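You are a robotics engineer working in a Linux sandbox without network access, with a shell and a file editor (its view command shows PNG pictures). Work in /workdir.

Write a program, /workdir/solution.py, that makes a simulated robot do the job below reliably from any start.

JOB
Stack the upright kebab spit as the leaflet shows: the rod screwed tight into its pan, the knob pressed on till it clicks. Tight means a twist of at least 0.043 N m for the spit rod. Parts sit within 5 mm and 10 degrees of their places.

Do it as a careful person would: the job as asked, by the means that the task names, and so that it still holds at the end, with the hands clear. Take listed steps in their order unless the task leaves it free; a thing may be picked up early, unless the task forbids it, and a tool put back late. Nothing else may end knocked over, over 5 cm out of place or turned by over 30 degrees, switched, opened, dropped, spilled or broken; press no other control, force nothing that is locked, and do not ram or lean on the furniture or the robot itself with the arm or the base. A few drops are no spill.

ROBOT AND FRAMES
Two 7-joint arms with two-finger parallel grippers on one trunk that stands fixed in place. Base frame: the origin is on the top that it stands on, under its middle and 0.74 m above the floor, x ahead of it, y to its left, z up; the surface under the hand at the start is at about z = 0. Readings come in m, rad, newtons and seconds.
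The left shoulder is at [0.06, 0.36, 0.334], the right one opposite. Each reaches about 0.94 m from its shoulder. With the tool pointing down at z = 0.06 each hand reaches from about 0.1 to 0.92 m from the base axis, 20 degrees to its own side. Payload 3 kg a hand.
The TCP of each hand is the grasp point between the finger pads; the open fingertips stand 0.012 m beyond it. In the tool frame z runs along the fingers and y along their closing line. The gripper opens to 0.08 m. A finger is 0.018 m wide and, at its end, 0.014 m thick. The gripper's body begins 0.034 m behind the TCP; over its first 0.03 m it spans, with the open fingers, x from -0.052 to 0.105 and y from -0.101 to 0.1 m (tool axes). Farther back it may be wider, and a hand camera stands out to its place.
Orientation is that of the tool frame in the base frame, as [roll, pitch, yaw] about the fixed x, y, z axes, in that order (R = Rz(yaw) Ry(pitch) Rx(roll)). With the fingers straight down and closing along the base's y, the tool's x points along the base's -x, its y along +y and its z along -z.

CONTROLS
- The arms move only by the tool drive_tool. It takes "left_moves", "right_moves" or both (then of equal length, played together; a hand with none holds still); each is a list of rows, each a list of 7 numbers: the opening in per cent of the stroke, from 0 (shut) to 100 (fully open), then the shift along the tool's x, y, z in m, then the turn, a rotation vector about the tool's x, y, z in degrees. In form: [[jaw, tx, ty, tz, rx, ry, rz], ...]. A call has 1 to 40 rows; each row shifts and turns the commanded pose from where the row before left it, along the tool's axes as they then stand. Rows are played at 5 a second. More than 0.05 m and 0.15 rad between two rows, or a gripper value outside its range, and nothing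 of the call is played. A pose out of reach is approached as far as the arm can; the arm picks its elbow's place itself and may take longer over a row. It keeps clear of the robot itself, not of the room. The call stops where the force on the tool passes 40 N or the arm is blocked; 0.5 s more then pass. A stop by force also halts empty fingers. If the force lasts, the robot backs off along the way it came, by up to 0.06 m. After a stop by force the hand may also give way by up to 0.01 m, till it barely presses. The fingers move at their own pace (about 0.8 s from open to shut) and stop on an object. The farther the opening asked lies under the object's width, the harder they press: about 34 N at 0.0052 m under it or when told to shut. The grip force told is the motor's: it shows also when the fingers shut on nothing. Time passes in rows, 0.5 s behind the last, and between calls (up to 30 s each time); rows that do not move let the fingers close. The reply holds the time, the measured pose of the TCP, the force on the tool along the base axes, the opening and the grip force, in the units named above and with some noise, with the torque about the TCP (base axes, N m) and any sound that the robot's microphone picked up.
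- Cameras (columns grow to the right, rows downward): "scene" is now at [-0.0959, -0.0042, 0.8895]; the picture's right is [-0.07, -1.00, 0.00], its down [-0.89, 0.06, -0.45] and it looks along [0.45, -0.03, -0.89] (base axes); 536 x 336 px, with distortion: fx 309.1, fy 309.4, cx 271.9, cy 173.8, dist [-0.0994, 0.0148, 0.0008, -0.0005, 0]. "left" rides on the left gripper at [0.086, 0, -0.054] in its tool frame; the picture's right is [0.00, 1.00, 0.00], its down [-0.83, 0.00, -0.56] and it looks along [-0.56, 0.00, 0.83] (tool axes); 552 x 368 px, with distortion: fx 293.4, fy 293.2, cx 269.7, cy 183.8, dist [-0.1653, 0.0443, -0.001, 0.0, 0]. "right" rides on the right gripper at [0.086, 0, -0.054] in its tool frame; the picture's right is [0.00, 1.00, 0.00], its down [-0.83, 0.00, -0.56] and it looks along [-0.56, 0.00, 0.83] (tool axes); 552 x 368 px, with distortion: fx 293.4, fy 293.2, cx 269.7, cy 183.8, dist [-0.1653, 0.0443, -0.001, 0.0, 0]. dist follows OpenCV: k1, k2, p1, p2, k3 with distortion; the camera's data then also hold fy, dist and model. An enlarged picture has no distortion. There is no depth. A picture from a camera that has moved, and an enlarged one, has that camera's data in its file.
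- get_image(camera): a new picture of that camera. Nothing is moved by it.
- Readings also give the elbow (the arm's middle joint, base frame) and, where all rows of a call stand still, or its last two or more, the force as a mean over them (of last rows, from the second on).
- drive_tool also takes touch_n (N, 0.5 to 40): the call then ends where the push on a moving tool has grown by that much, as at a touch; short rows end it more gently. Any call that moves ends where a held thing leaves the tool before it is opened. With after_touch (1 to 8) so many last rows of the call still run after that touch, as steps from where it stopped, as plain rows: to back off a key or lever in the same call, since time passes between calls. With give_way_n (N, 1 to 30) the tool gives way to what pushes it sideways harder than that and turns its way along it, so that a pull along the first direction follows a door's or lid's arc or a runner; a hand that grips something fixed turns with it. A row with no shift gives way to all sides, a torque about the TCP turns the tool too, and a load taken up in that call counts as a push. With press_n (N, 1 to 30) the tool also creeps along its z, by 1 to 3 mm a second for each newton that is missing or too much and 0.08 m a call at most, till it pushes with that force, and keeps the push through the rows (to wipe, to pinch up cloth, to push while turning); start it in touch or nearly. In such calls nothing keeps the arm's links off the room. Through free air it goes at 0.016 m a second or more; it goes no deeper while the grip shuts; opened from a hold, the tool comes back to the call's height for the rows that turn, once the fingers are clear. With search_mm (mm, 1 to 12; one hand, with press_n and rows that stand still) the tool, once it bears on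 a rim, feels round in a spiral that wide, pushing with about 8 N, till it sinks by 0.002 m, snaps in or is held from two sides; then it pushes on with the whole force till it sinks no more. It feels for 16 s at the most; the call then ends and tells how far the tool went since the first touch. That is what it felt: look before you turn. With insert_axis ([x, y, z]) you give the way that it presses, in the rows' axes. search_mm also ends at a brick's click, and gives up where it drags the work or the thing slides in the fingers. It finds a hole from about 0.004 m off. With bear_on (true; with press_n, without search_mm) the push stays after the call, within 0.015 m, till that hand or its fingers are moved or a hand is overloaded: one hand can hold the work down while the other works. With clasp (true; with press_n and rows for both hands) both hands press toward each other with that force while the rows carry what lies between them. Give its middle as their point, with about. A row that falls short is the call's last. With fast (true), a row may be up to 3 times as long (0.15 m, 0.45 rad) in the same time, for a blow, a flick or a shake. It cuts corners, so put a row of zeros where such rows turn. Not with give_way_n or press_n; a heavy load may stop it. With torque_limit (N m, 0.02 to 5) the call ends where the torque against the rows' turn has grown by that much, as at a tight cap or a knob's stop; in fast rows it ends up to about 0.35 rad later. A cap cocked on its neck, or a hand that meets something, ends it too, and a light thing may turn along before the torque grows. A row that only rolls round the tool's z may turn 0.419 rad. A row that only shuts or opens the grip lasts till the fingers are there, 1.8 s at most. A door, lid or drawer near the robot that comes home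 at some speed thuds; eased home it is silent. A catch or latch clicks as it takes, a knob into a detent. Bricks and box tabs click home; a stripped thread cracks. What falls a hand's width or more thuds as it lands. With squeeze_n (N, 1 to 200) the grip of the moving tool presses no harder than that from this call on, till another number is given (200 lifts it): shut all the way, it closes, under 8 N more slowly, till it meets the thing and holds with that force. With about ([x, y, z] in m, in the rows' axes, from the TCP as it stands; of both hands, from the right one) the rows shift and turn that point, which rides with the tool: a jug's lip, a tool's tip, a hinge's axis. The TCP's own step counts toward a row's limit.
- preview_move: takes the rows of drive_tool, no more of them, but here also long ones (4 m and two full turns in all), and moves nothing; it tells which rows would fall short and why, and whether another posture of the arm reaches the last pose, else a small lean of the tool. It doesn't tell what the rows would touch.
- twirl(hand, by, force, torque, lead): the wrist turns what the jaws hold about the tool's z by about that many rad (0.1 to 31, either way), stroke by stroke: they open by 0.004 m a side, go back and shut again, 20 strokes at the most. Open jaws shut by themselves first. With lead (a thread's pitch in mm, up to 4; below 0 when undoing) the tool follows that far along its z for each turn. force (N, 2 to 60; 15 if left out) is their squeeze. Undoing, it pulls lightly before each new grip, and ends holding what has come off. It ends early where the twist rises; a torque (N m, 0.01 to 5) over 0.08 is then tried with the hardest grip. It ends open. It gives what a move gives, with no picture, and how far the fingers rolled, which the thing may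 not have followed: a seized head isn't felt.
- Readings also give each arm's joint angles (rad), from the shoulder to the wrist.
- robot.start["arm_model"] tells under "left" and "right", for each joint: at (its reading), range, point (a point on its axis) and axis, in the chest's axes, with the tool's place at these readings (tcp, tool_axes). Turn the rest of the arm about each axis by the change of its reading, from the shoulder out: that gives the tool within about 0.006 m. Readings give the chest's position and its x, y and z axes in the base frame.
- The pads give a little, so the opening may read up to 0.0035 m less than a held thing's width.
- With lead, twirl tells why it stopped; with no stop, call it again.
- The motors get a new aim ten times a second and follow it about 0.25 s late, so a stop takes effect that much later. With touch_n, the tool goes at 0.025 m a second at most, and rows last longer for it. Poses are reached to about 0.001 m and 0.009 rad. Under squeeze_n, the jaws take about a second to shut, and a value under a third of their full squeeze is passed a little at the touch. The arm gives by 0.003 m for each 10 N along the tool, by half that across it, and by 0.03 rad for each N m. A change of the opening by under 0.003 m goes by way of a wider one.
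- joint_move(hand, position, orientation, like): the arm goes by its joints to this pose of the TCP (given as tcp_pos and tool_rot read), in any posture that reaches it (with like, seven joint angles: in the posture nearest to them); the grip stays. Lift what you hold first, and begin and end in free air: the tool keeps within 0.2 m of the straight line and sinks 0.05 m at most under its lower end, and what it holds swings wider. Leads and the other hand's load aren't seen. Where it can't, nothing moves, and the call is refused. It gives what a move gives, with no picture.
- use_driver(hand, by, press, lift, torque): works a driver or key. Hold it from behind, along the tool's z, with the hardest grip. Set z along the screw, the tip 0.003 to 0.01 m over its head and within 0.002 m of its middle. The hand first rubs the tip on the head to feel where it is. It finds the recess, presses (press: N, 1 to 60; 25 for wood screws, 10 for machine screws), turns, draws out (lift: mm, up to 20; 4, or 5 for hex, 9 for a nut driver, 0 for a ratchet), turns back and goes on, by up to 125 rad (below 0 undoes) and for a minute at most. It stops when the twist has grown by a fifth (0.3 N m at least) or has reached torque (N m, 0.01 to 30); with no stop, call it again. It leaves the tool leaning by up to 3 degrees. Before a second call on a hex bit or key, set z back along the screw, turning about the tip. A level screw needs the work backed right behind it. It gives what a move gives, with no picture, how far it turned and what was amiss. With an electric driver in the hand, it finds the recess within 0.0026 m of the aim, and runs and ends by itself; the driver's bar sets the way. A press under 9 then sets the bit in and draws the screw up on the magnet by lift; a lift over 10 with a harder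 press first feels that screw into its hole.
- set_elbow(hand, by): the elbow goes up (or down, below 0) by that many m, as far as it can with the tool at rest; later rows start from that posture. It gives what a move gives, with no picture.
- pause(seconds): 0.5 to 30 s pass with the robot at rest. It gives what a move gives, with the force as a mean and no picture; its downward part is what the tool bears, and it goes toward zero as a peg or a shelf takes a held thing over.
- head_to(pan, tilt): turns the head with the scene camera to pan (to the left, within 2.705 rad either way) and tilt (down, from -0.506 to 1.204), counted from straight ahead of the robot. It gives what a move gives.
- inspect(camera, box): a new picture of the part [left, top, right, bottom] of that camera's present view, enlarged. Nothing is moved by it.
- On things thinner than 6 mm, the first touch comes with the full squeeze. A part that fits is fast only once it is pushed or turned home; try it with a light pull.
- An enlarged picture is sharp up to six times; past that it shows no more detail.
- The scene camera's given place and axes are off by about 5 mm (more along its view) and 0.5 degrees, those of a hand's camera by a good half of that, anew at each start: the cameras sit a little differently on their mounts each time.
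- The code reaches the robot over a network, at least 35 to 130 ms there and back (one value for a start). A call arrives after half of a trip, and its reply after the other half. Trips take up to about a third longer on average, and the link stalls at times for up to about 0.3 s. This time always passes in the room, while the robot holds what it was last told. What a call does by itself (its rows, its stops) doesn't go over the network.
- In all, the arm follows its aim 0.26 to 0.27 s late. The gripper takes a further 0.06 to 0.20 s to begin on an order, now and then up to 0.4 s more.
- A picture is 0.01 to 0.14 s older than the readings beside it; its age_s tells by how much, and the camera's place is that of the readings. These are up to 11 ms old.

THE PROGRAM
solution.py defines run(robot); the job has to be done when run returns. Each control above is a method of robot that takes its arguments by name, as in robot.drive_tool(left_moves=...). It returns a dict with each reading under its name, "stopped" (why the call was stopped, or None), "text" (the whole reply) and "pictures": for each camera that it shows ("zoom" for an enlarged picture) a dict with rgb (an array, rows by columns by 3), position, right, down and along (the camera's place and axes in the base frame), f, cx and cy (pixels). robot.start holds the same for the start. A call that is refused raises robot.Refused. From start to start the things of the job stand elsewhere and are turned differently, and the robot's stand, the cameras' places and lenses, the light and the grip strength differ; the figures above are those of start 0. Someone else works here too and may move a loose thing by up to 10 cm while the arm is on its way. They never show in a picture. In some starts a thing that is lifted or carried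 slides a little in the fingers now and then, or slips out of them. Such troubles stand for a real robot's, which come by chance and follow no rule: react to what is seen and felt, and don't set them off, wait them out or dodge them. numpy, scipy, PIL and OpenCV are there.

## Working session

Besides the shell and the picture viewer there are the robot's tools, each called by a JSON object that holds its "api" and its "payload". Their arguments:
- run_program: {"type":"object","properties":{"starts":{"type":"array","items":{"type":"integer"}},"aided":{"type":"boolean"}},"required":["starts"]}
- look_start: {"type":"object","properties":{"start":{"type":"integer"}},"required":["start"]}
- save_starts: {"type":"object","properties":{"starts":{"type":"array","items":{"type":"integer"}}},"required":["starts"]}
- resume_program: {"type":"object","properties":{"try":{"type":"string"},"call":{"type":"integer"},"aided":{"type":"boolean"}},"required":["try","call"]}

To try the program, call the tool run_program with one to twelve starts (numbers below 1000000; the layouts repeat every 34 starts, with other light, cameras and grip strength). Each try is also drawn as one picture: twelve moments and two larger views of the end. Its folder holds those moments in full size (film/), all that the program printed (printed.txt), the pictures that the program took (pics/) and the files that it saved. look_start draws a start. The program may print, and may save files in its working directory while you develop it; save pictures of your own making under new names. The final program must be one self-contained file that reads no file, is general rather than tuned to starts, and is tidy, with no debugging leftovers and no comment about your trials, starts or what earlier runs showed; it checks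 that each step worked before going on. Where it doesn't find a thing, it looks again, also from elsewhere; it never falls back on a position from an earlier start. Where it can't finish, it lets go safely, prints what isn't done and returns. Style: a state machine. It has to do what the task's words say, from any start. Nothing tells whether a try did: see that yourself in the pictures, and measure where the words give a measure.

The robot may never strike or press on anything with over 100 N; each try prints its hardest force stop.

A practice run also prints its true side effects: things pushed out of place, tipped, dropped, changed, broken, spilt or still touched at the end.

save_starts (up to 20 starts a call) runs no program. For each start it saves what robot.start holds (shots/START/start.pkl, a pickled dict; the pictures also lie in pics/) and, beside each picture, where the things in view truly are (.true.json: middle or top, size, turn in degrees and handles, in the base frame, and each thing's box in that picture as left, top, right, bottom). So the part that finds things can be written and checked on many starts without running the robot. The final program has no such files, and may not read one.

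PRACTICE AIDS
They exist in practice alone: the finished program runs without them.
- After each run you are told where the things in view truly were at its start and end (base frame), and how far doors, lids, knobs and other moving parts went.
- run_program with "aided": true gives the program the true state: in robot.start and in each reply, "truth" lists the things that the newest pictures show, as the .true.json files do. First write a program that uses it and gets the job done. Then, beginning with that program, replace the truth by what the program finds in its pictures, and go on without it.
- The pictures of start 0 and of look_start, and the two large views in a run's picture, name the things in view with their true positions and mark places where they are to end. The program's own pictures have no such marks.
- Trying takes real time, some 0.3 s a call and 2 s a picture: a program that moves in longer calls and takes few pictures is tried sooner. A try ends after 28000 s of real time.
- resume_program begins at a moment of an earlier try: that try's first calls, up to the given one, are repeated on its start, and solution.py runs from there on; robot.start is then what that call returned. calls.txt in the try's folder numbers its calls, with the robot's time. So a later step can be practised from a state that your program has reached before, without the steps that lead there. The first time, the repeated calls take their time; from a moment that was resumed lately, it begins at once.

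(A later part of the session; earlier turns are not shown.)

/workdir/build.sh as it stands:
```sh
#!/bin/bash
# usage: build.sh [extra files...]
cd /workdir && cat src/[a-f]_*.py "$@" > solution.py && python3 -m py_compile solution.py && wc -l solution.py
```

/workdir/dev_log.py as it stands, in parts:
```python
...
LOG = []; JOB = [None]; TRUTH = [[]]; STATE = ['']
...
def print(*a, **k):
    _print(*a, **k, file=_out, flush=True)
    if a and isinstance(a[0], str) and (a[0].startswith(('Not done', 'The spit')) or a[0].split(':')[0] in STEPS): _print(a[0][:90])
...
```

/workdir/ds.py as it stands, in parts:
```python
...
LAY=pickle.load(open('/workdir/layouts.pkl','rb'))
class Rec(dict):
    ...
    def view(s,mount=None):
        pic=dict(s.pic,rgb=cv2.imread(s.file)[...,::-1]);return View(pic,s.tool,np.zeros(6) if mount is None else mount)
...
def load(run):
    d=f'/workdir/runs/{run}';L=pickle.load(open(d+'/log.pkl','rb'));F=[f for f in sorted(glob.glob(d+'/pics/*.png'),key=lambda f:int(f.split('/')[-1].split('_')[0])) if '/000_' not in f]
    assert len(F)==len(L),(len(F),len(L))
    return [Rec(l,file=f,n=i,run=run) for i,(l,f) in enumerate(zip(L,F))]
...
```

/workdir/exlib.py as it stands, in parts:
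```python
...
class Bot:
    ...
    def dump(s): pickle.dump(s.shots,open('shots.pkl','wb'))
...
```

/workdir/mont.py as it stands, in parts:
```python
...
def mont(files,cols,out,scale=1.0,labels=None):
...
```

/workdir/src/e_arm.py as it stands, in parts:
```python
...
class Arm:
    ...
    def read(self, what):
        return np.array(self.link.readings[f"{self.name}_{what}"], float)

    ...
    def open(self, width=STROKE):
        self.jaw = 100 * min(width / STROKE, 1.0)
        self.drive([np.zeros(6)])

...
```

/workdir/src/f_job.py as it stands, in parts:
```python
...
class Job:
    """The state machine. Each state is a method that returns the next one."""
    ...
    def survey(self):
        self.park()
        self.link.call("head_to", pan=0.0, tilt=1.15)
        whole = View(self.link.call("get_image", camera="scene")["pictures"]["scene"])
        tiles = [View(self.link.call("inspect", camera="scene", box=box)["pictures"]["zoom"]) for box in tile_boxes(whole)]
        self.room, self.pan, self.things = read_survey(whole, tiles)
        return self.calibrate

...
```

```bash
cd /workdir && cat src/f_job.py
```

```text
# ---------------------------------------------------------------- the job

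PAD = 0.005
PINCH = dict.fromkeys(SLICES, 0.009) | {"knob": 0.014, "rod": 0.107}
SQUEEZE = dict.fromkeys(SLICES, 15) | {"knob": 200, "rod": 200}
HOVER = 0.07
YAWS = np.radians(np.arange(0, 360, 10))
TIGHT_TORQUE = 0.08
TROUBLES_PER_STEP = 8


def grid(*ranges):
    return [a.ravel() for a in np.meshgrid(*ranges)]


class Job:
    """The state machine. Each state is a method that returns the next one."""

    def __init__(self, robot):
        self.link = Link(robot)
        self.arms = [Arm(self.link, "left"), Arm(self.link, "right")]
        self.room = Room(side_wall=max(0.52, self.arm.pose[0][1] + 0.1))
        self.things, self.pan, self.table = [], None, None
        self.calibrated = set()
        self.step = self.troubles = 0
        self.part = self.held = None
        self.views = []
        self.rod_in_pan = False

    def run(self):
        state = self.survey
        while state:
            try:
                state = state()
            except Retry as trouble:
                print(f"{self.kind}: {trouble}")
                self.troubles += 1
                state = self.recover if self.troubles <= TROUBLES_PER_STEP else self.give_up

    @property
    def kind(self):
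        return STEPS[min(self.step, len(STEPS) - 1)]

    @property
    def stack_top(self):
        return HUB_TOP + sum(SHAPES[kind][1] for kind in STEPS[:self.step] if kind in SLICES)

    # ---- moving about

    def planner(self, arm, spit=True, other_posture=None):
        other = self.arms[arm is self.arms[0]]
        posts = [thing.post() for thing in self.things]
        if self.pan is not None:
            posts.append(self.pan.post())
            if self.rod_in_pan and spit:
                posts += [(*self.pan.centre[:2], 0.03, self.stack_top), (*self.pan.centre[:2], 0.008, SPIT_TOP + 0.01)]
        posture = other.posture if other_posture is None else other_posture
        return Planner(arm.chain, self.room, posts, other.chain.balls(posture, FINGER_BALLS)[:2])

    def travel(self, arm, goal):
        if np.abs(arm.posture - goal).max() < 0.03:
            return
        load = self.held.balls() if self.held and arm is self.arm else []
        legs = self.planner(arm).path(arm.posture, goal, FINGER_BALLS + load)
        if legs is None:
            raise Retry(f"no clear path for the {arm.name} arm")
        for leg in legs:
            stopped = arm.go(leg)
            if stopped:
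                raise Retry(stopped)

    def take_over(self, arm):
        """Makes this arm the working one and sends the other one to rest."""
        self.travel(self.arms[arm is self.arms[0]], REST)
        self.arm = arm

    def park(self):
        self.take_over(self.arm)
        self.travel(self.arm, REST)

    def view_posture(self, arm, point, earlier=(), distance=0.18):
        """(cost, posture) for looking at a point from another side than the earlier views, or None."""
        yaws, leans = grid(YAWS, np.radians([0, -15, -30, 15]))
        rotations = pointing_down(yaws, leans)
        place, gaze = arm.camera()
        positions = point - rotations @ (place + distance * gaze)
        costs = 2 * np.abs(leans)
        for view in earlier:
            costs += 12 * np.maximum(0.75 - np.linalg.norm(rotations @ gaze - unit(point - view.position), axis=1), 0)
        planner = self.planner(arm, other_posture=REST)
        for cost, _, q in planner.postures(positions, rotations, costs, arm.posture, FINGER_BALLS):
            return cost, q
        return None

    def look_at(self, point, radius, earlier=(), distance=0.18):
        choice = self.view_posture(self.arm, point, earlier, distance)
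        if choice is None:
            raise Retry("no posture to look from")
        self.travel(self.arm, choice[1])
        return self.arm.look(point, radius)

    # ---- planning grasps and deliveries

    def delivery(self, arm, held, low, high):
        """(cost, posture) with the held thing upright over the pan, its foot at high and free to sink to low."""
        rotations = pointing_down(YAWS) @ swing(held.axis, -UP)
        positions = np.append(self.pan.centre[:2], low) - rotations @ held.at(0)
        planner = self.planner(arm, spit=False, other_posture=REST)
        choices = planner.postures(positions, rotations, np.zeros(len(YAWS)), arm.posture, pull=0.1)
        for cost, _, q in itertools.islice(choices, 8):
            above = planner.follow(q, UP * (high - low))
            if above is not None:
                return cost, above
        return None

    def delivery_heights(self, held):
        """How low the held thing's foot goes over the pan, and where it hovers before."""
        if held.kind == "rod":
            return ROD_FOOT_LOOSE, HUB_TOP + 0.035
        if held.kind == "knob":
            return KNOB_FOOT_HOME, SPIT_TOP + 0.04
        room_under_palm = (PALM + held.at(0)[2]) / max(-held.axis[2], 0.3)
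        return max(self.stack_top + 0.002, SPIT_TOP + 0.004 - room_under_palm), SPIT_TOP + 0.04

    def plan_grasp(self, arm, part, views=(), leans=(0, -9, 9, -18, 18, -27, 27, -38)):
        """(cost, position, rotation, posture above it) of the best grasp that this arm can also deliver, or None."""
        yaws, leans, offsets = grid(YAWS, np.radians(leans), (0, -0.011, 0.011) if part.kind in SLICES else (0.0,))
        frames = swing(UP, part.axis) @ pointing_down(yaws)
        rotations = frames @ turn("y", -leans)
        positions = part.at(PINCH[part.kind]) + offsets[:, None] * frames[..., 0] - PAD * rotations[..., 2]
        costs = 5 * np.abs(leans) + 200 * np.abs(offsets)
        planner = self.planner(arm, spit=part.kind != "rod", other_posture=REST)
        deliveries = {}
        for cost, k, q in itertools.islice(planner.postures(positions, rotations, costs, arm.posture, pull=0.1), 40):
            if leans[k] not in deliveries:
                held = part.into(positions[k], rotations[k])
                deliveries[leans[k]] = self.delivery(arm, held, *self.delivery_heights(held))
            for way in (UP,) if part.kind == "rod" else (-rotations[k, :, 2], UP):
                above = planner.follow(q, way * HOVER) if deliveries[leans[k]] else None
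                if above is not None:
                    return cost + deliveries[leans[k]][0], positions[k], rotations[k], above
        return None

    def best_arm(self, part, **options):
        plans = [(self.plan_grasp(arm, part, **options), arm) for arm in self.arms]
        plans = [(plan[0] + 0.5 * (arm is not self.arm), arm) for plan, arm in plans if plan]
        return min(plans, key=lambda p: p[0])[1] if plans else None

    # ---- states

    def survey(self):
        self.park()
        self.link.call("head_to", pan=0.0, tilt=1.15)
        whole = View(self.link.call("get_image", camera="scene")["pictures"]["scene"])
        tiles = [View(self.link.call("inspect", camera="scene", box=box)["pictures"]["zoom"]) for box in tile_boxes(whole)]
        self.room, self.pan, self.things = read_survey(whole, tiles)
        return self.calibrate

    def calibrate(self):
        for arm in self.arms:
            if arm.name in self.calibrated:
                continue
            self.take_over(arm)
            views = []
            for distance in (0.24, 0.2, 0.24, 0.2):
                views.append(self.look_at(self.pan.at(HUB_TOP), 0.1, views, distance))
                self.pan = fit_pan(views[-1:], self.pan)
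                arm.look(self.pan.at(HUB_TOP), 0.03)
            self.calibrated.add(arm.name)
        return self.choose

    def choose(self):
        for part in self.things:
            if part.kind == self.kind:
                self.things.remove(part)
                arm = self.best_arm(part)
                if arm:
                    self.part = part
                    self.take_over(arm)
                    return self.examine
        raise Retry("none found within reach")

    def examine(self):
        self.things.append(self.part)
        self.views = []
        for _ in range(2):
            distance, radius = (0.22, 0.07) if self.kind == "rod" else (0.18, 0.06)
            self.views.append(self.look_at(self.part.centre, radius, self.views, distance))
            self.part = fit_part(self.views, self.part)
        self.things.pop()
        return self.grasp

    def take_hold(self, plan):
        _, position, rotation, above = plan
        self.arm.open(2 * self.part.radius + 0.022)
        self.things.append(self.part)
        self.travel(self.arm, above)
        self.things.pop()
        self.views.append(self.arm.look(self.part.centre, 0.07 if self.kind == "rod" else 0.045))
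        part = fit_part(self.views, self.part)
        position, self.part = position + part.centre - self.part.centre, part
        self.arm.move(position, rotation, step=0.005, touch_n=3)
        if self.arm.pose[0][2] - position[2] > 0.001:
            self.arm.shift(UP * 0.002)
        width = self.arm.shut(SQUEEZE[self.kind])
        if abs(width - 2 * self.part.radius + 0.001) > 0.004:
            raise Retry(f"the fingers closed to {width:.4f} m")
        self.held = self.part.into(*self.arm.pose)

    def grasp(self):
        plan = self.plan_grasp(self.arm, self.part, self.views)
        if plan is None:
            raise Retry("no grasp")
        self.take_hold(plan)
        stopped = self.arm.move(self.arm.chain.pose(plan[3])[0])
        if stopped:
            raise Retry(stopped)
        return self.carry

    def carry(self):
        low, high = self.delivery_heights(self.held)
        plan = self.delivery(self.arm, self.held, low, high)
        if plan is None:
            raise Retry("no way to bring it over the pan")
        self.travel(self.arm, plan[1])
        view = self.arm.look()
        self.pan = fit_pan([view], self.pan)
        held = self.held.out_of(*self.arm.pose)
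        view = self.arm.look(held.centre, 0.05 if self.kind == "rod" else 0.035)
        self.held = fit_held(view, held).into(*self.arm.pose)
        return {"rod": self.seat_rod, "knob": self.press_knob}.get(self.kind, self.thread_slice)

    def lower_to(self, height, **options):
        """Brings the held thing upright onto the pan's axis with its foot at that height."""
        rotation = self.arm.pose[1]
        rotation = swing(rotation @ self.held.axis, UP) @ rotation
        return self.arm.move(np.append(self.pan.centre[:2], height) - rotation @ self.held.at(0), rotation, **options)

    def let_go(self, width, rise):
        self.arm.open(width)
        self.held = None
        self.arm.shift(UP * rise)

    def seat_rod(self):
        self.lower_to(HUB_TOP + 0.004, touch_n=3)
        self.arm.look(self.pan.at(HUB_TOP), 0.025)
        self.lower_to(ROD_FOOT_LOOSE - 0.004, step=0.002, touch_n=3)
        self.arm.look(self.pan.at(HUB_TOP), 0.025)
        self.let_go(0.03, HOVER)
        self.rod_in_pan = True
        return self.screw_rod

    def screw_rod(self):
        self.part = Part.standing("rod", self.pan.centre, ROD_FOOT_LOOSE)
        arm = self.best_arm(self.part, leans=(0,))
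        self.take_over(arm)
        self.views = []
        self.take_hold(self.plan_grasp(arm, self.part, leans=(0,)))
        self.held = None
        for _ in range(8):
            reply = self.link.call("twirl", hand=arm.name, by=12, force=15, torque=0.07, lead=1.0)
            position, rotation = arm.pose
            arm.open(0.016)
            arm.move(np.append(self.pan.centre[:2], position[2]), swing(rotation[:, 2], -UP) @ rotation)
            if reply["stopped"]:
                break
        arm.shut(200)
        arm.drive([[0, 0, 0, 0, 0, 4]] * 6, torque_limit=TIGHT_TORQUE)
        self.let_go(0.03, 0.09)
        return self.verify

    def thread_slice(self):
        low, high = self.delivery_heights(self.held)
        self.lower_to(SPIT_TOP + 0.008)
        self.lower_to(low, step=0.005, touch_n=3)
        self.arm.look()
        self.let_go(2 * self.held.radius + 0.016, 0.095)
        return self.verify

    def press_knob(self):
        self.lower_to(SPIT_TOP + 0.008)
        self.lower_to(KNOB_FOOT_HOME - 0.004, step=0.003, touch_n=6)
        self.arm.look()
        self.let_go(0.05, HOVER)
        return self.verify

    def verify(self):
        self.arm.look(self.pan.at(0.09), 0.07)
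        self.step, self.troubles = self.step + 1, 0
        return self.choose if self.step < len(STEPS) else self.finish

    def recover(self):
        self.arm.open()
        self.held = None
        self.arm.shift(UP * 0.05, touch_n=5)
        return self.survey

    def finish(self):
        self.park()
        print("The spit is stacked.")

    def give_up(self):
        print("Not done:", ", ".join(STEPS[self.step:]))


def run(robot):
    Job(robot).run()
```

```bash
cd /workdir && cat ds.py dev_log.py dev_stub.py mont.py; ls runs shots
```

```text
import pickle,glob,sys,json,time
for f in sorted(glob.glob('/workdir/src/[a-f]_*.py')): exec(compile(open(f).read(),f,'exec'))
from mont import mont
np.set_printoptions(precision=4,suppress=True,linewidth=180)
NAMES = {'spit drip pan': 'pan', 'onion slice': 'onion', 'kefta patty': 'patty', 'tomato slice': 'tomato', 'zucchini slice': 'zucchini','lemon slice': 'lemon', 'spit rod': 'rod', 'spit knob': 'knob', 'rod holder': 'holder'}
LAY=pickle.load(open('/workdir/layouts.pkl','rb'))
class Rec(dict):
    __getattr__=dict.get
    def view(s,mount=None):
        pic=dict(s.pic,rgb=cv2.imread(s.file)[...,::-1]);return View(pic,s.tool,np.zeros(6) if mount is None else mount)
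    def true(s,kind,near=None):
        c=[t for t in s.truth or [] if NAMES.get(t['name'])==kind]
        if not c: return None
        return min(c,key=lambda t:np.linalg.norm(np.subtract(t['centre'],near)) if near is not None else 0)
def load(run):
    d=f'/workdir/runs/{run}';L=pickle.load(open(d+'/log.pkl','rb'));F=[f for f in sorted(glob.glob(d+'/pics/*.png'),key=lambda f:int(f.split('/')[-1].split('_')[0])) if '/000_' not in f]
    assert len(F)==len(L),(len(F),len(L))
    return [Rec(l,file=f,n=i,run=run) for i,(l,f) in enumerate(zip(L,F))]
def bgr(v): return np.ascontiguousarray(np.clip(v.image,0,255).astype(np.uint8)[...,::-1])
def dots(im,px,col=(0,255,0),r=1):
    for u in np.reshape(px,(-1,2)):
        if np.isfinite(u).all() and np.abs(u).max()<5000: cv2.circle(im,(int(round(u[0]*8)),int(round(u[1]*8))),r*8,col,-1,cv2.LINE_AA,3)
    return im
RUNS=[r.split('/')[-2] for r in sorted(glob.glob('/workdir/runs/*/log.pkl')) if int(r.split('/')[-2][:3])>=20]


# ---- development harness (not part of the final program)
import pickle, sys, time
np.set_printoptions(precision=4, suppress=True, linewidth=190)
LOG = []; JOB = [None]; TRUTH = [[]]; STATE = ['']
NAMES = {'spit drip pan': 'pan', 'onion slice': 'onion', 'kefta patty': 'patty', 'tomato slice': 'tomato', 'zucchini slice': 'zucchini',
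         'lemon slice': 'lemon', 'spit rod': 'rod', 'spit knob': 'knob', 'rod holder': 'holder'}
_out = open('log.txt', 'w'); _print = print
def print(*a, **k):
    _print(*a, **k, file=_out, flush=True)
    if a and isinstance(a[0], str) and (a[0].startswith(('Not done', 'The spit')) or a[0].split(':')[0] in STEPS): _print(a[0][:90])
_call = Link.call
def _logged(self, control, **arguments):
    try: reply = _call(self, control, **arguments)
    except Retry as e:
        print('    REFUSED', STATE[0], e, arguments.get('position')); raise
    job = JOB[0]
    if 'truth' in reply: TRUTH[0] = reply['truth']
    if reply.get('pictures'):
        cam = arguments['camera']; pic = list(reply['pictures'].values())[0]
        arm = {a.name: a for a in job.arms}.get(cam)
        LOG.append(dict(state=STATE[0], kind=job.kind, step=job.step, cam=cam, control=control, pic={k: v for k, v in pic.items() if k != 'rgb'},
                        tool=arm and arm.pose, width=arm and float(arm.read('width')), truth=reply.get('truth'), mount=arm and arm.mount_error,
                        part=job.part and (job.part.centre, job.part.axis), held=job.held and (job.held.centre, job.held.axis), pan=job.pan and job.pan.centre))
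    extra = [l for l in reply['text'].split('\n') if not l.startswith(('left_', 'right_', 'chest', 'head pan', 'clock', 'truth', 'stops so far', 'hardest press', 'stopped')) and 'joints allow' not in l and l.strip()]
    if not reply.get('pictures') and (reply.get('stopped') or extra):
        a = job.arm
        print(f"    [{STATE[0]}] {control} t={reply['clock']} p={a.pose[0]} F={a.read('force')} w={a.read('width')}", (reply.get('stopped') or '')[:110], [e[:140] for e in extra])
    return reply
Link.call = _logged
def _wrap(name):
    f = getattr(Job, name)
    def g(self, *a, **k):
        STATE[0] = name; t0 = time.process_time()
        try: return f(self, *a, **k)
        finally:
            if name not in ('choose', 'examine') or time.process_time() - t0 > 8: print(f"{self.link.readings['clock']:.0f}s {name} {self.kind} {self.arm.name} pics={len(LOG)} cpu={time.process_time() - t0:.1f}")
    setattr(Job, name, g)
for _n in 'survey search calibrate choose examine grasp carry seat_rod screw_rod thread_slice press_knob verify recover put_down finish give_up'.split():
    if hasattr(Job, _n): _wrap(_n)
def run(robot):
    JOB[0] = Job(robot); TRUTH[0] = robot.start.get('truth', [])
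    try: JOB[0].run()
    finally: pickle.dump(LOG, open('log.pkl', 'wb'))


KNOWN = {}; LAYOUT = []
_logged0 = Link.call
def _remember(self, control, **arguments):
    reply = _logged0(self, control, **arguments)
    if control == 'head_to': KNOWN.clear()
    for t in reply.get('truth', []): KNOWN[(t['name'], tuple(t['centre']))] = t
    return reply
Link.call = _remember
def _part(t): return Part(NAMES[t['name']], np.array(t['centre']), UP)
def read_survey(whole, tiles):
    T = list(KNOWN.values())
    if not LAYOUT:
        pc = [t for t in T if 'pan' in t['name']][0]['centre']
        LAYOUT.extend(min(pickle.load(open('/workdir/layouts.pkl', 'rb')).values(), key=lambda L: min(np.linalg.norm(np.subtract(t['centre'], pc)) for t in L if 'pan' in t['name'])))
    lf = [t for t in LAYOUT if t['name'] == 'leaflet'][0]['centre']
    T += [t for t in LAYOUT if t['name'] == 'rod holder' and not any(u['name'] == t['name'] for u in T)]
    if JOB[0].step == 0: T += [t for t in LAYOUT if t['name'] in NAMES and not any(u['name'] == t['name'] and np.linalg.norm(np.subtract(u['centre'], t['centre'])) < (0.02 if 'patty' in t['name'] else 1) for u in T)]
    parts = [_part(t) for t in T if t['name'] in NAMES]
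    pan = [p for p in parts if p.kind == 'pan'][0]
    print([(NAMES[t['name']], t['centre'], t['tilt']) for t in T if t['name'] in NAMES])
    return Room(max(0.53, lf[1] + 0.55), 0.73, lf[0] - 0.0965, (lf[1] - .21, lf[1] + .21)), pan, [p for p in parts if p is not pan and np.linalg.norm(p.centre[:2] - pan.centre[:2]) > 0.015]
def fit_part(views, guess):
    c = [t for t in TRUTH[0] if NAMES.get(t['name']) == guess.kind]
    if not c: raise Retry('not seen')
    t = min(c, key=lambda t: np.linalg.norm(t['centre'] - guess.centre)); d = t['centre'] - guess.centre
    if np.linalg.norm(d) > 0.003 or t['tilt'] > 2: print('   FIT', guess.kind, t['centre'], 'tilt', t['tilt'], 'off', d)
    if np.linalg.norm(d) > 0.03: raise Retry('moved')
    return _part(t)
fit_pan = fit_part
def fit_held(view, guess):
    p = fit_part([view], guess); return Part(p.kind, p.centre, guess.axis)
TROUBLES_PER_STEP = 2
import sys,cv2,numpy as np
def mont(files,cols,out,scale=1.0,labels=None):
    ims=[cv2.imread(f) if isinstance(f,str) else f for f in files]
    ims=[cv2.resize(i,None,fx=scale,fy=scale,interpolation=cv2.INTER_CUBIC if scale>1 else cv2.INTER_AREA) if scale!=1 else i.copy() for i in ims]
    h=max(i.shape[0] for i in ims);w=max(i.shape[1] for i in ims)
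    rows=(len(ims)+cols-1)//cols
    M=np.zeros((rows*h,cols*w,3),np.uint8)
    for k,i in enumerate(ims):
        if labels: cv2.putText(i,str(labels[k]),(4,16),0,0.55,(0,255,255),2)
        M[k//cols*h:k//cols*h+i.shape[0],k%cols*w:k%cols*w+i.shape[1]]=i
    cv2.imwrite(out,M)
if __name__=='__main__':
    fs=sys.argv[4:]
    mont(fs,int(sys.argv[2]),sys.argv[1],float(sys.argv[3]),[f.split('/')[-1][:-4] for f in fs])
runs:
002_start1
003_start0
004_start0
005_start0
006_start0
007_start0
008_start0
009_start0
010_start0
011_start0
012_start12
013_start0
014_start0
015_start0
016_start0
017_start0
018_start0
019_start0
020_start0
020_start1
020_start2
020_start3
020_start5
020_start7

shots:
0
1
10
11
12
13
14
15
16
17
18
19
2
3
4
5
6
7
8
9
```

```bash
cd /workdir && cat > t10.py <<'E'
exec(open('ds.py').read())
R=load('020_start0')
for r in R: print(r.n,r.state,r.kind,r.cam,r.control,r.view().size, end=' | ')
ims=[cv2.imread(r.file) for r in R if r.state=='survey'][:7]
mont(ims,3,'tmp/a.png',1.0)
print(LAY[0])
E
python3 t10.py
```

```text
0 survey rod scene get_image [536 336] | 1 survey rod scene inspect [536 332] | 2 survey rod scene inspect [536 332] | 3 survey rod scene inspect [536 332] | 4 survey rod scene inspect [536 332] | 5 survey rod scene inspect [536 332] | 6 survey rod scene inspect [536 332] | 7 calibrate rod left inspect [552 372] | 8 calibrate rod left inspect [552 372] | 9 calibrate rod left inspect [552 372] | 10 calibrate rod left inspect [552 372] | 11 calibrate rod left inspect [552 372] | 12 calibrate rod left inspect [552 372] | 13 calibrate rod left inspect [552 372] | 14 calibrate rod left inspect [552 372] | 15 calibrate rod right inspect [552 372] | 16 calibrate rod right inspect [552 372] | 17 calibrate rod right inspect [552 372] | 18 calibrate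 rod right inspect [552 372] | 19 calibrate rod right inspect [552 372] | 20 calibrate rod right inspect [552 372] | 21 calibrate rod right inspect [552 372] | 22 calibrate rod right inspect [552 372] | 23 examine rod right inspect [552 372] | 24 examine rod right inspect [552 372] | 25 grasp rod right inspect [552 372] | 26 carry rod right get_image [552 368] | 27 carry rod right inspect [552 372] | 28 seat_rod rod right inspect [552 372] | 29 seat_rod rod right inspect [552 372] | 30 screw_rod rod right inspect [552 372] | 31 verify rod right inspect [552 372] | 32 examine onion right inspect [552 372] | 33 examine onion right inspect [552 372] | 34 grasp onion right inspect [552 372] | 35 carry onion right get_image [552 368] | 36 carry onion right inspect [552 372] | 37 thread_slice onion right get_image [552 368] | 38 verify onion right inspect [552 372] | 39 examine patty right inspect [552 372] | 40 examine patty right inspect [552 372] | 41 grasp patty right inspect [552 372] | 42 carry patty right get_image [552 368] | 43 carry patty right inspect [552 372] | 44 thread_slice patty right get_image [552 368] | 45 verify patty right inspect [552 372] | 46 examine tomato left inspect [552 372] | 47 examine tomato left inspect [552 372] | 48 grasp tomato left inspect [552 372] | 49 carry tomato left get_image [552 368] | 50 carry tomato left inspect [552 372] | 51 thread_slice tomato left get_image [552 368] | 52 verify tomato left inspect [552 372] | 53 examine patty left inspect [552 372] | 54 examine patty left inspect [552 372] | 55 grasp patty left inspect [552 372] | 56 carry patty left get_image [552 368] | 57 carry patty left inspect [552 372] | 58 thread_slice patty left get_image [552 368] | 59 verify patty left inspect [552 372] | 60 examine zucchini left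 inspect [552 372] | 61 examine zucchini left inspect [552 372] | 62 grasp zucchini left inspect [552 372] | 63 carry zucchini left get_image [552 368] | 64 carry zucchini left inspect [552 372] | 65 thread_slice zucchini left get_image [552 368] | 66 verify zucchini left inspect [552 372] | 67 examine patty left inspect [552 372] | 68 examine patty left inspect [552 372] | 69 grasp patty left inspect [552 372] | 70 carry patty left get_image [552 368] | 71 carry patty left inspect [552 372] | 72 thread_slice patty left get_image [552 368] | 73 verify patty left inspect [552 372] | 74 examine lemon left inspect [552 372] | 75 examine lemon left inspect [552 372] | 76 grasp lemon left inspect [552 372] | 77 carry lemon left get_image [552 368] | 78 carry lemon left inspect [552 372] | 79 thread_slice lemon left get_image [552 368] | 80 verify lemon left inspect [552 372] | 81 examine knob left inspect [552 372] | 82 examine knob left inspect [552 372] | 83 grasp knob left inspect [552 372] | 84 carry knob left get_image [552 368] | 85 carry knob left inspect [552 372] | 86 press_knob knob left get_image [552 368] | 87 verify knob left inspect [552 372] | [{'name': 'spit drip pan', 'centre': [0.264, -0.046, 0.01], 'size': [0.175, 0.175, 0.02], 'yaw': 101.0, 'tilt': 0, 'foot_top_z': [0.0, 0.02]}, {'name': 'onion slice', 'centre': [0.494, -0.321, 0.007], 'size': [0.056, 0.056, 0.014], 'yaw': -35.0, 'tilt': 0, 'foot_top_z': [0.0, 0.014]}, {'name': 'kefta patty', 'centre': [0.222, 0.302, 0.009], 'size': [0.056, 0.056, 0.018], 'yaw': 115.0, 'tilt': 0, 'foot_top_z': [0.0, 0.018]}, {'name': 'tomato slice', 'centre': [0.236, -0.327, 0.014], 'size': [0.054, 0.054, 0.012], 'yaw': -103.0, 'tilt': 0, 'foot_top_z': [0.008, 0.02]}, {'name': 'kefta patty', 'centre': [0.456, 0.171, 0.017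], 'size': [0.056, 0.056, 0.018], 'yaw': -129.0, 'tilt': 0, 'foot_top_z': [0.008, 0.026]}, {'name': 'zucchini slice', 'centre': [0.365, -0.398, 0.007], 'size': [0.048, 0.048, 0.013], 'yaw': 1.0, 'tilt': 0, 'foot_top_z': [0.0, 0.013]}, {'name': 'kefta patty', 'centre': [0.428, 0.024, 0.009], 'size': [0.056, 0.056, 0.018], 'yaw': 38.0, 'tilt': 0, 'foot_top_z': [0.0, 0.018]}, {'name': 'lemon slice', 'centre': [0.367, -0.321, 0.014], 'size': [0.05, 0.05, 0.012], 'yaw': -180.0, 'tilt': 0, 'foot_top_z': [0.008, 0.02]}, {'name': 'spit rod', 'centre': [0.411, 0.33, 0.075], 'size': [0.008, 0.008, 0.138], 'yaw': -111.0, 'tilt': 0, 'foot_top_z': [0.006, 0.144]}, {'name': 'spit knob', 'centre': [0.423, -0.142, 0.015], 'size': [0.027, 0.026, 0.03], 'yaw': -31.0, 'tilt': 0, 'foot_top_z': [0.0, 0.03]}, {'name': 'leaflet', 'centre': [0.619, -0.04, 0.133], 'size': [0.42, 0.193, 0.265], 'yaw': -90.0, 'tilt': 0, 'foot_top_z': [0.0, 0.265], 'box': [-19, -9, 559, 238]}, {'name': 'rod holder', 'centre': [0.411, 0.33, 0.02], 'size': [0.06, 0.06, 0.04], 'yaw': -111.0, 'tilt': 0, 'foot_top_z': [0.0, 0.04]}, {'name': 'meat board', 'centre': [0.35, 0.169, 0.004], 'size': [0.11, 0.27, 0.008], 'yaw': -102.0, 'tilt': 0, 'foot_top_z': [0.0, 0.008]}]
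```

View /workdir/tmp/a.png

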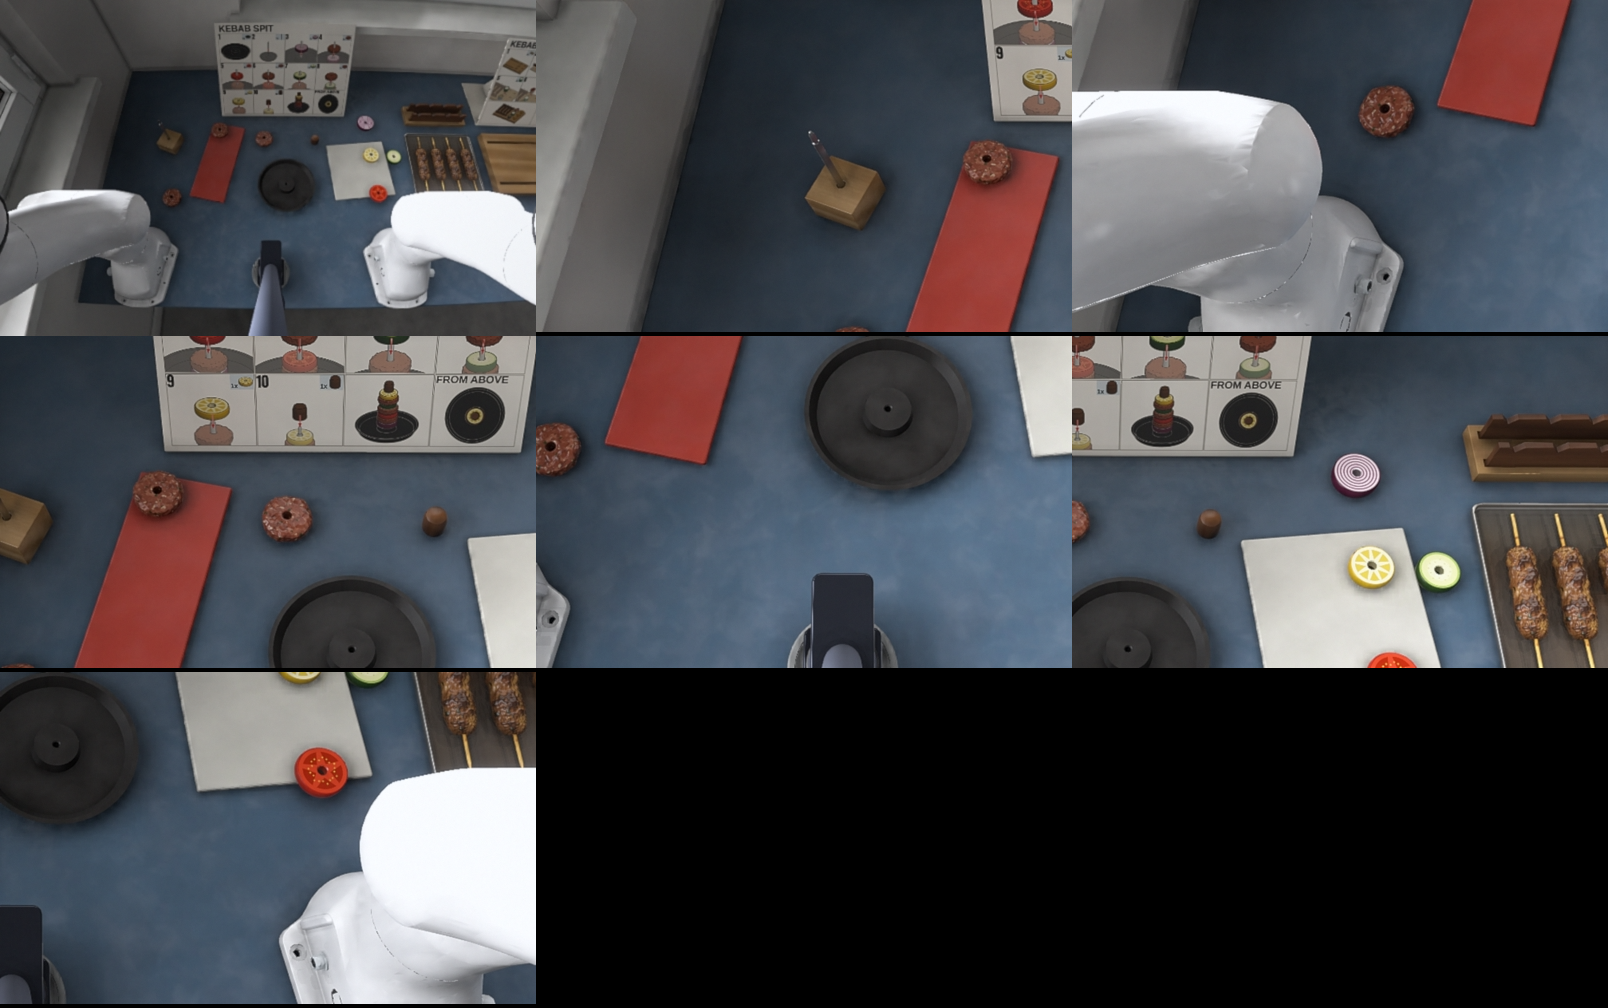

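```bash
cd /workdir && cat > t10.py <<'E'
exec(open('ds.py').read())
R=load('020_start0')
ims=[cv2.imread(R[n].file) for n in (27,36,43,50,64,78,85,42,44,45,80,87)]
mont(ims,4,'tmp/a.png',0.8)
E
python3 t10.py
```

```text
(no output)
```

View /workdir/tmp/a.png

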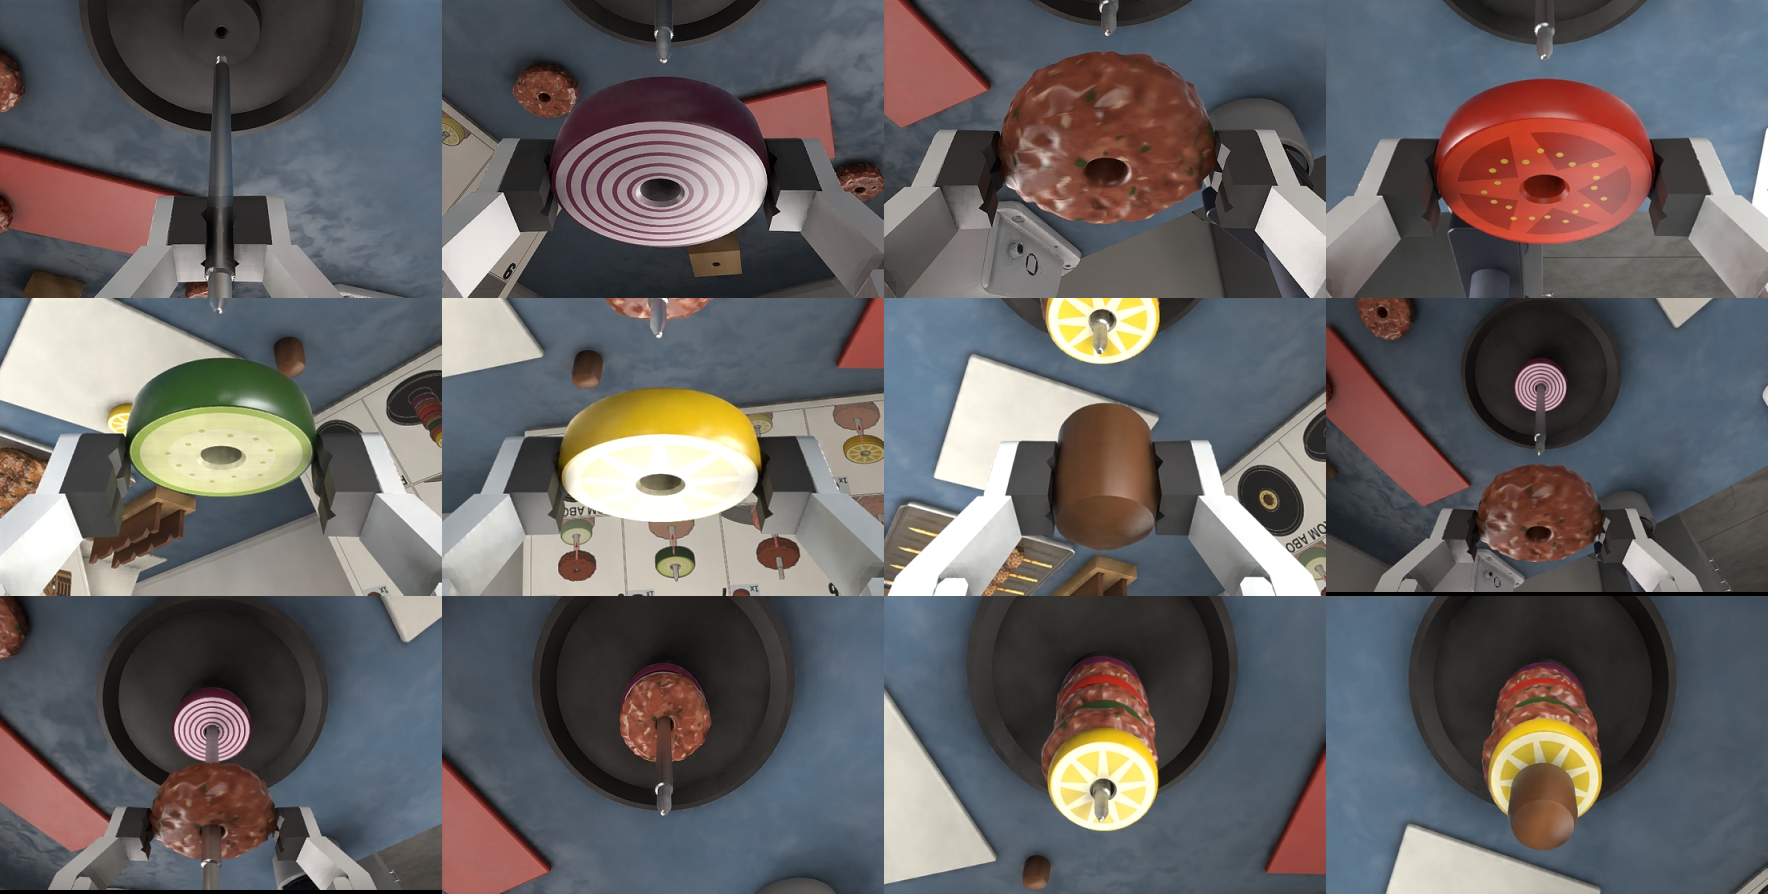

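```bash
cd /workdir && cat > dev_survey.py <<'E'
def read_survey(whole, tiles): raise SystemError
def run(robot):
    JOB[0] = Job(robot)
    try: JOB[0].survey()
    except SystemError: pass
    finally: pickle.dump(LOG, open('log.pkl', 'wb'))
E
./build.sh dev_log.py dev_survey.py
```

```text
868 solution.py
```

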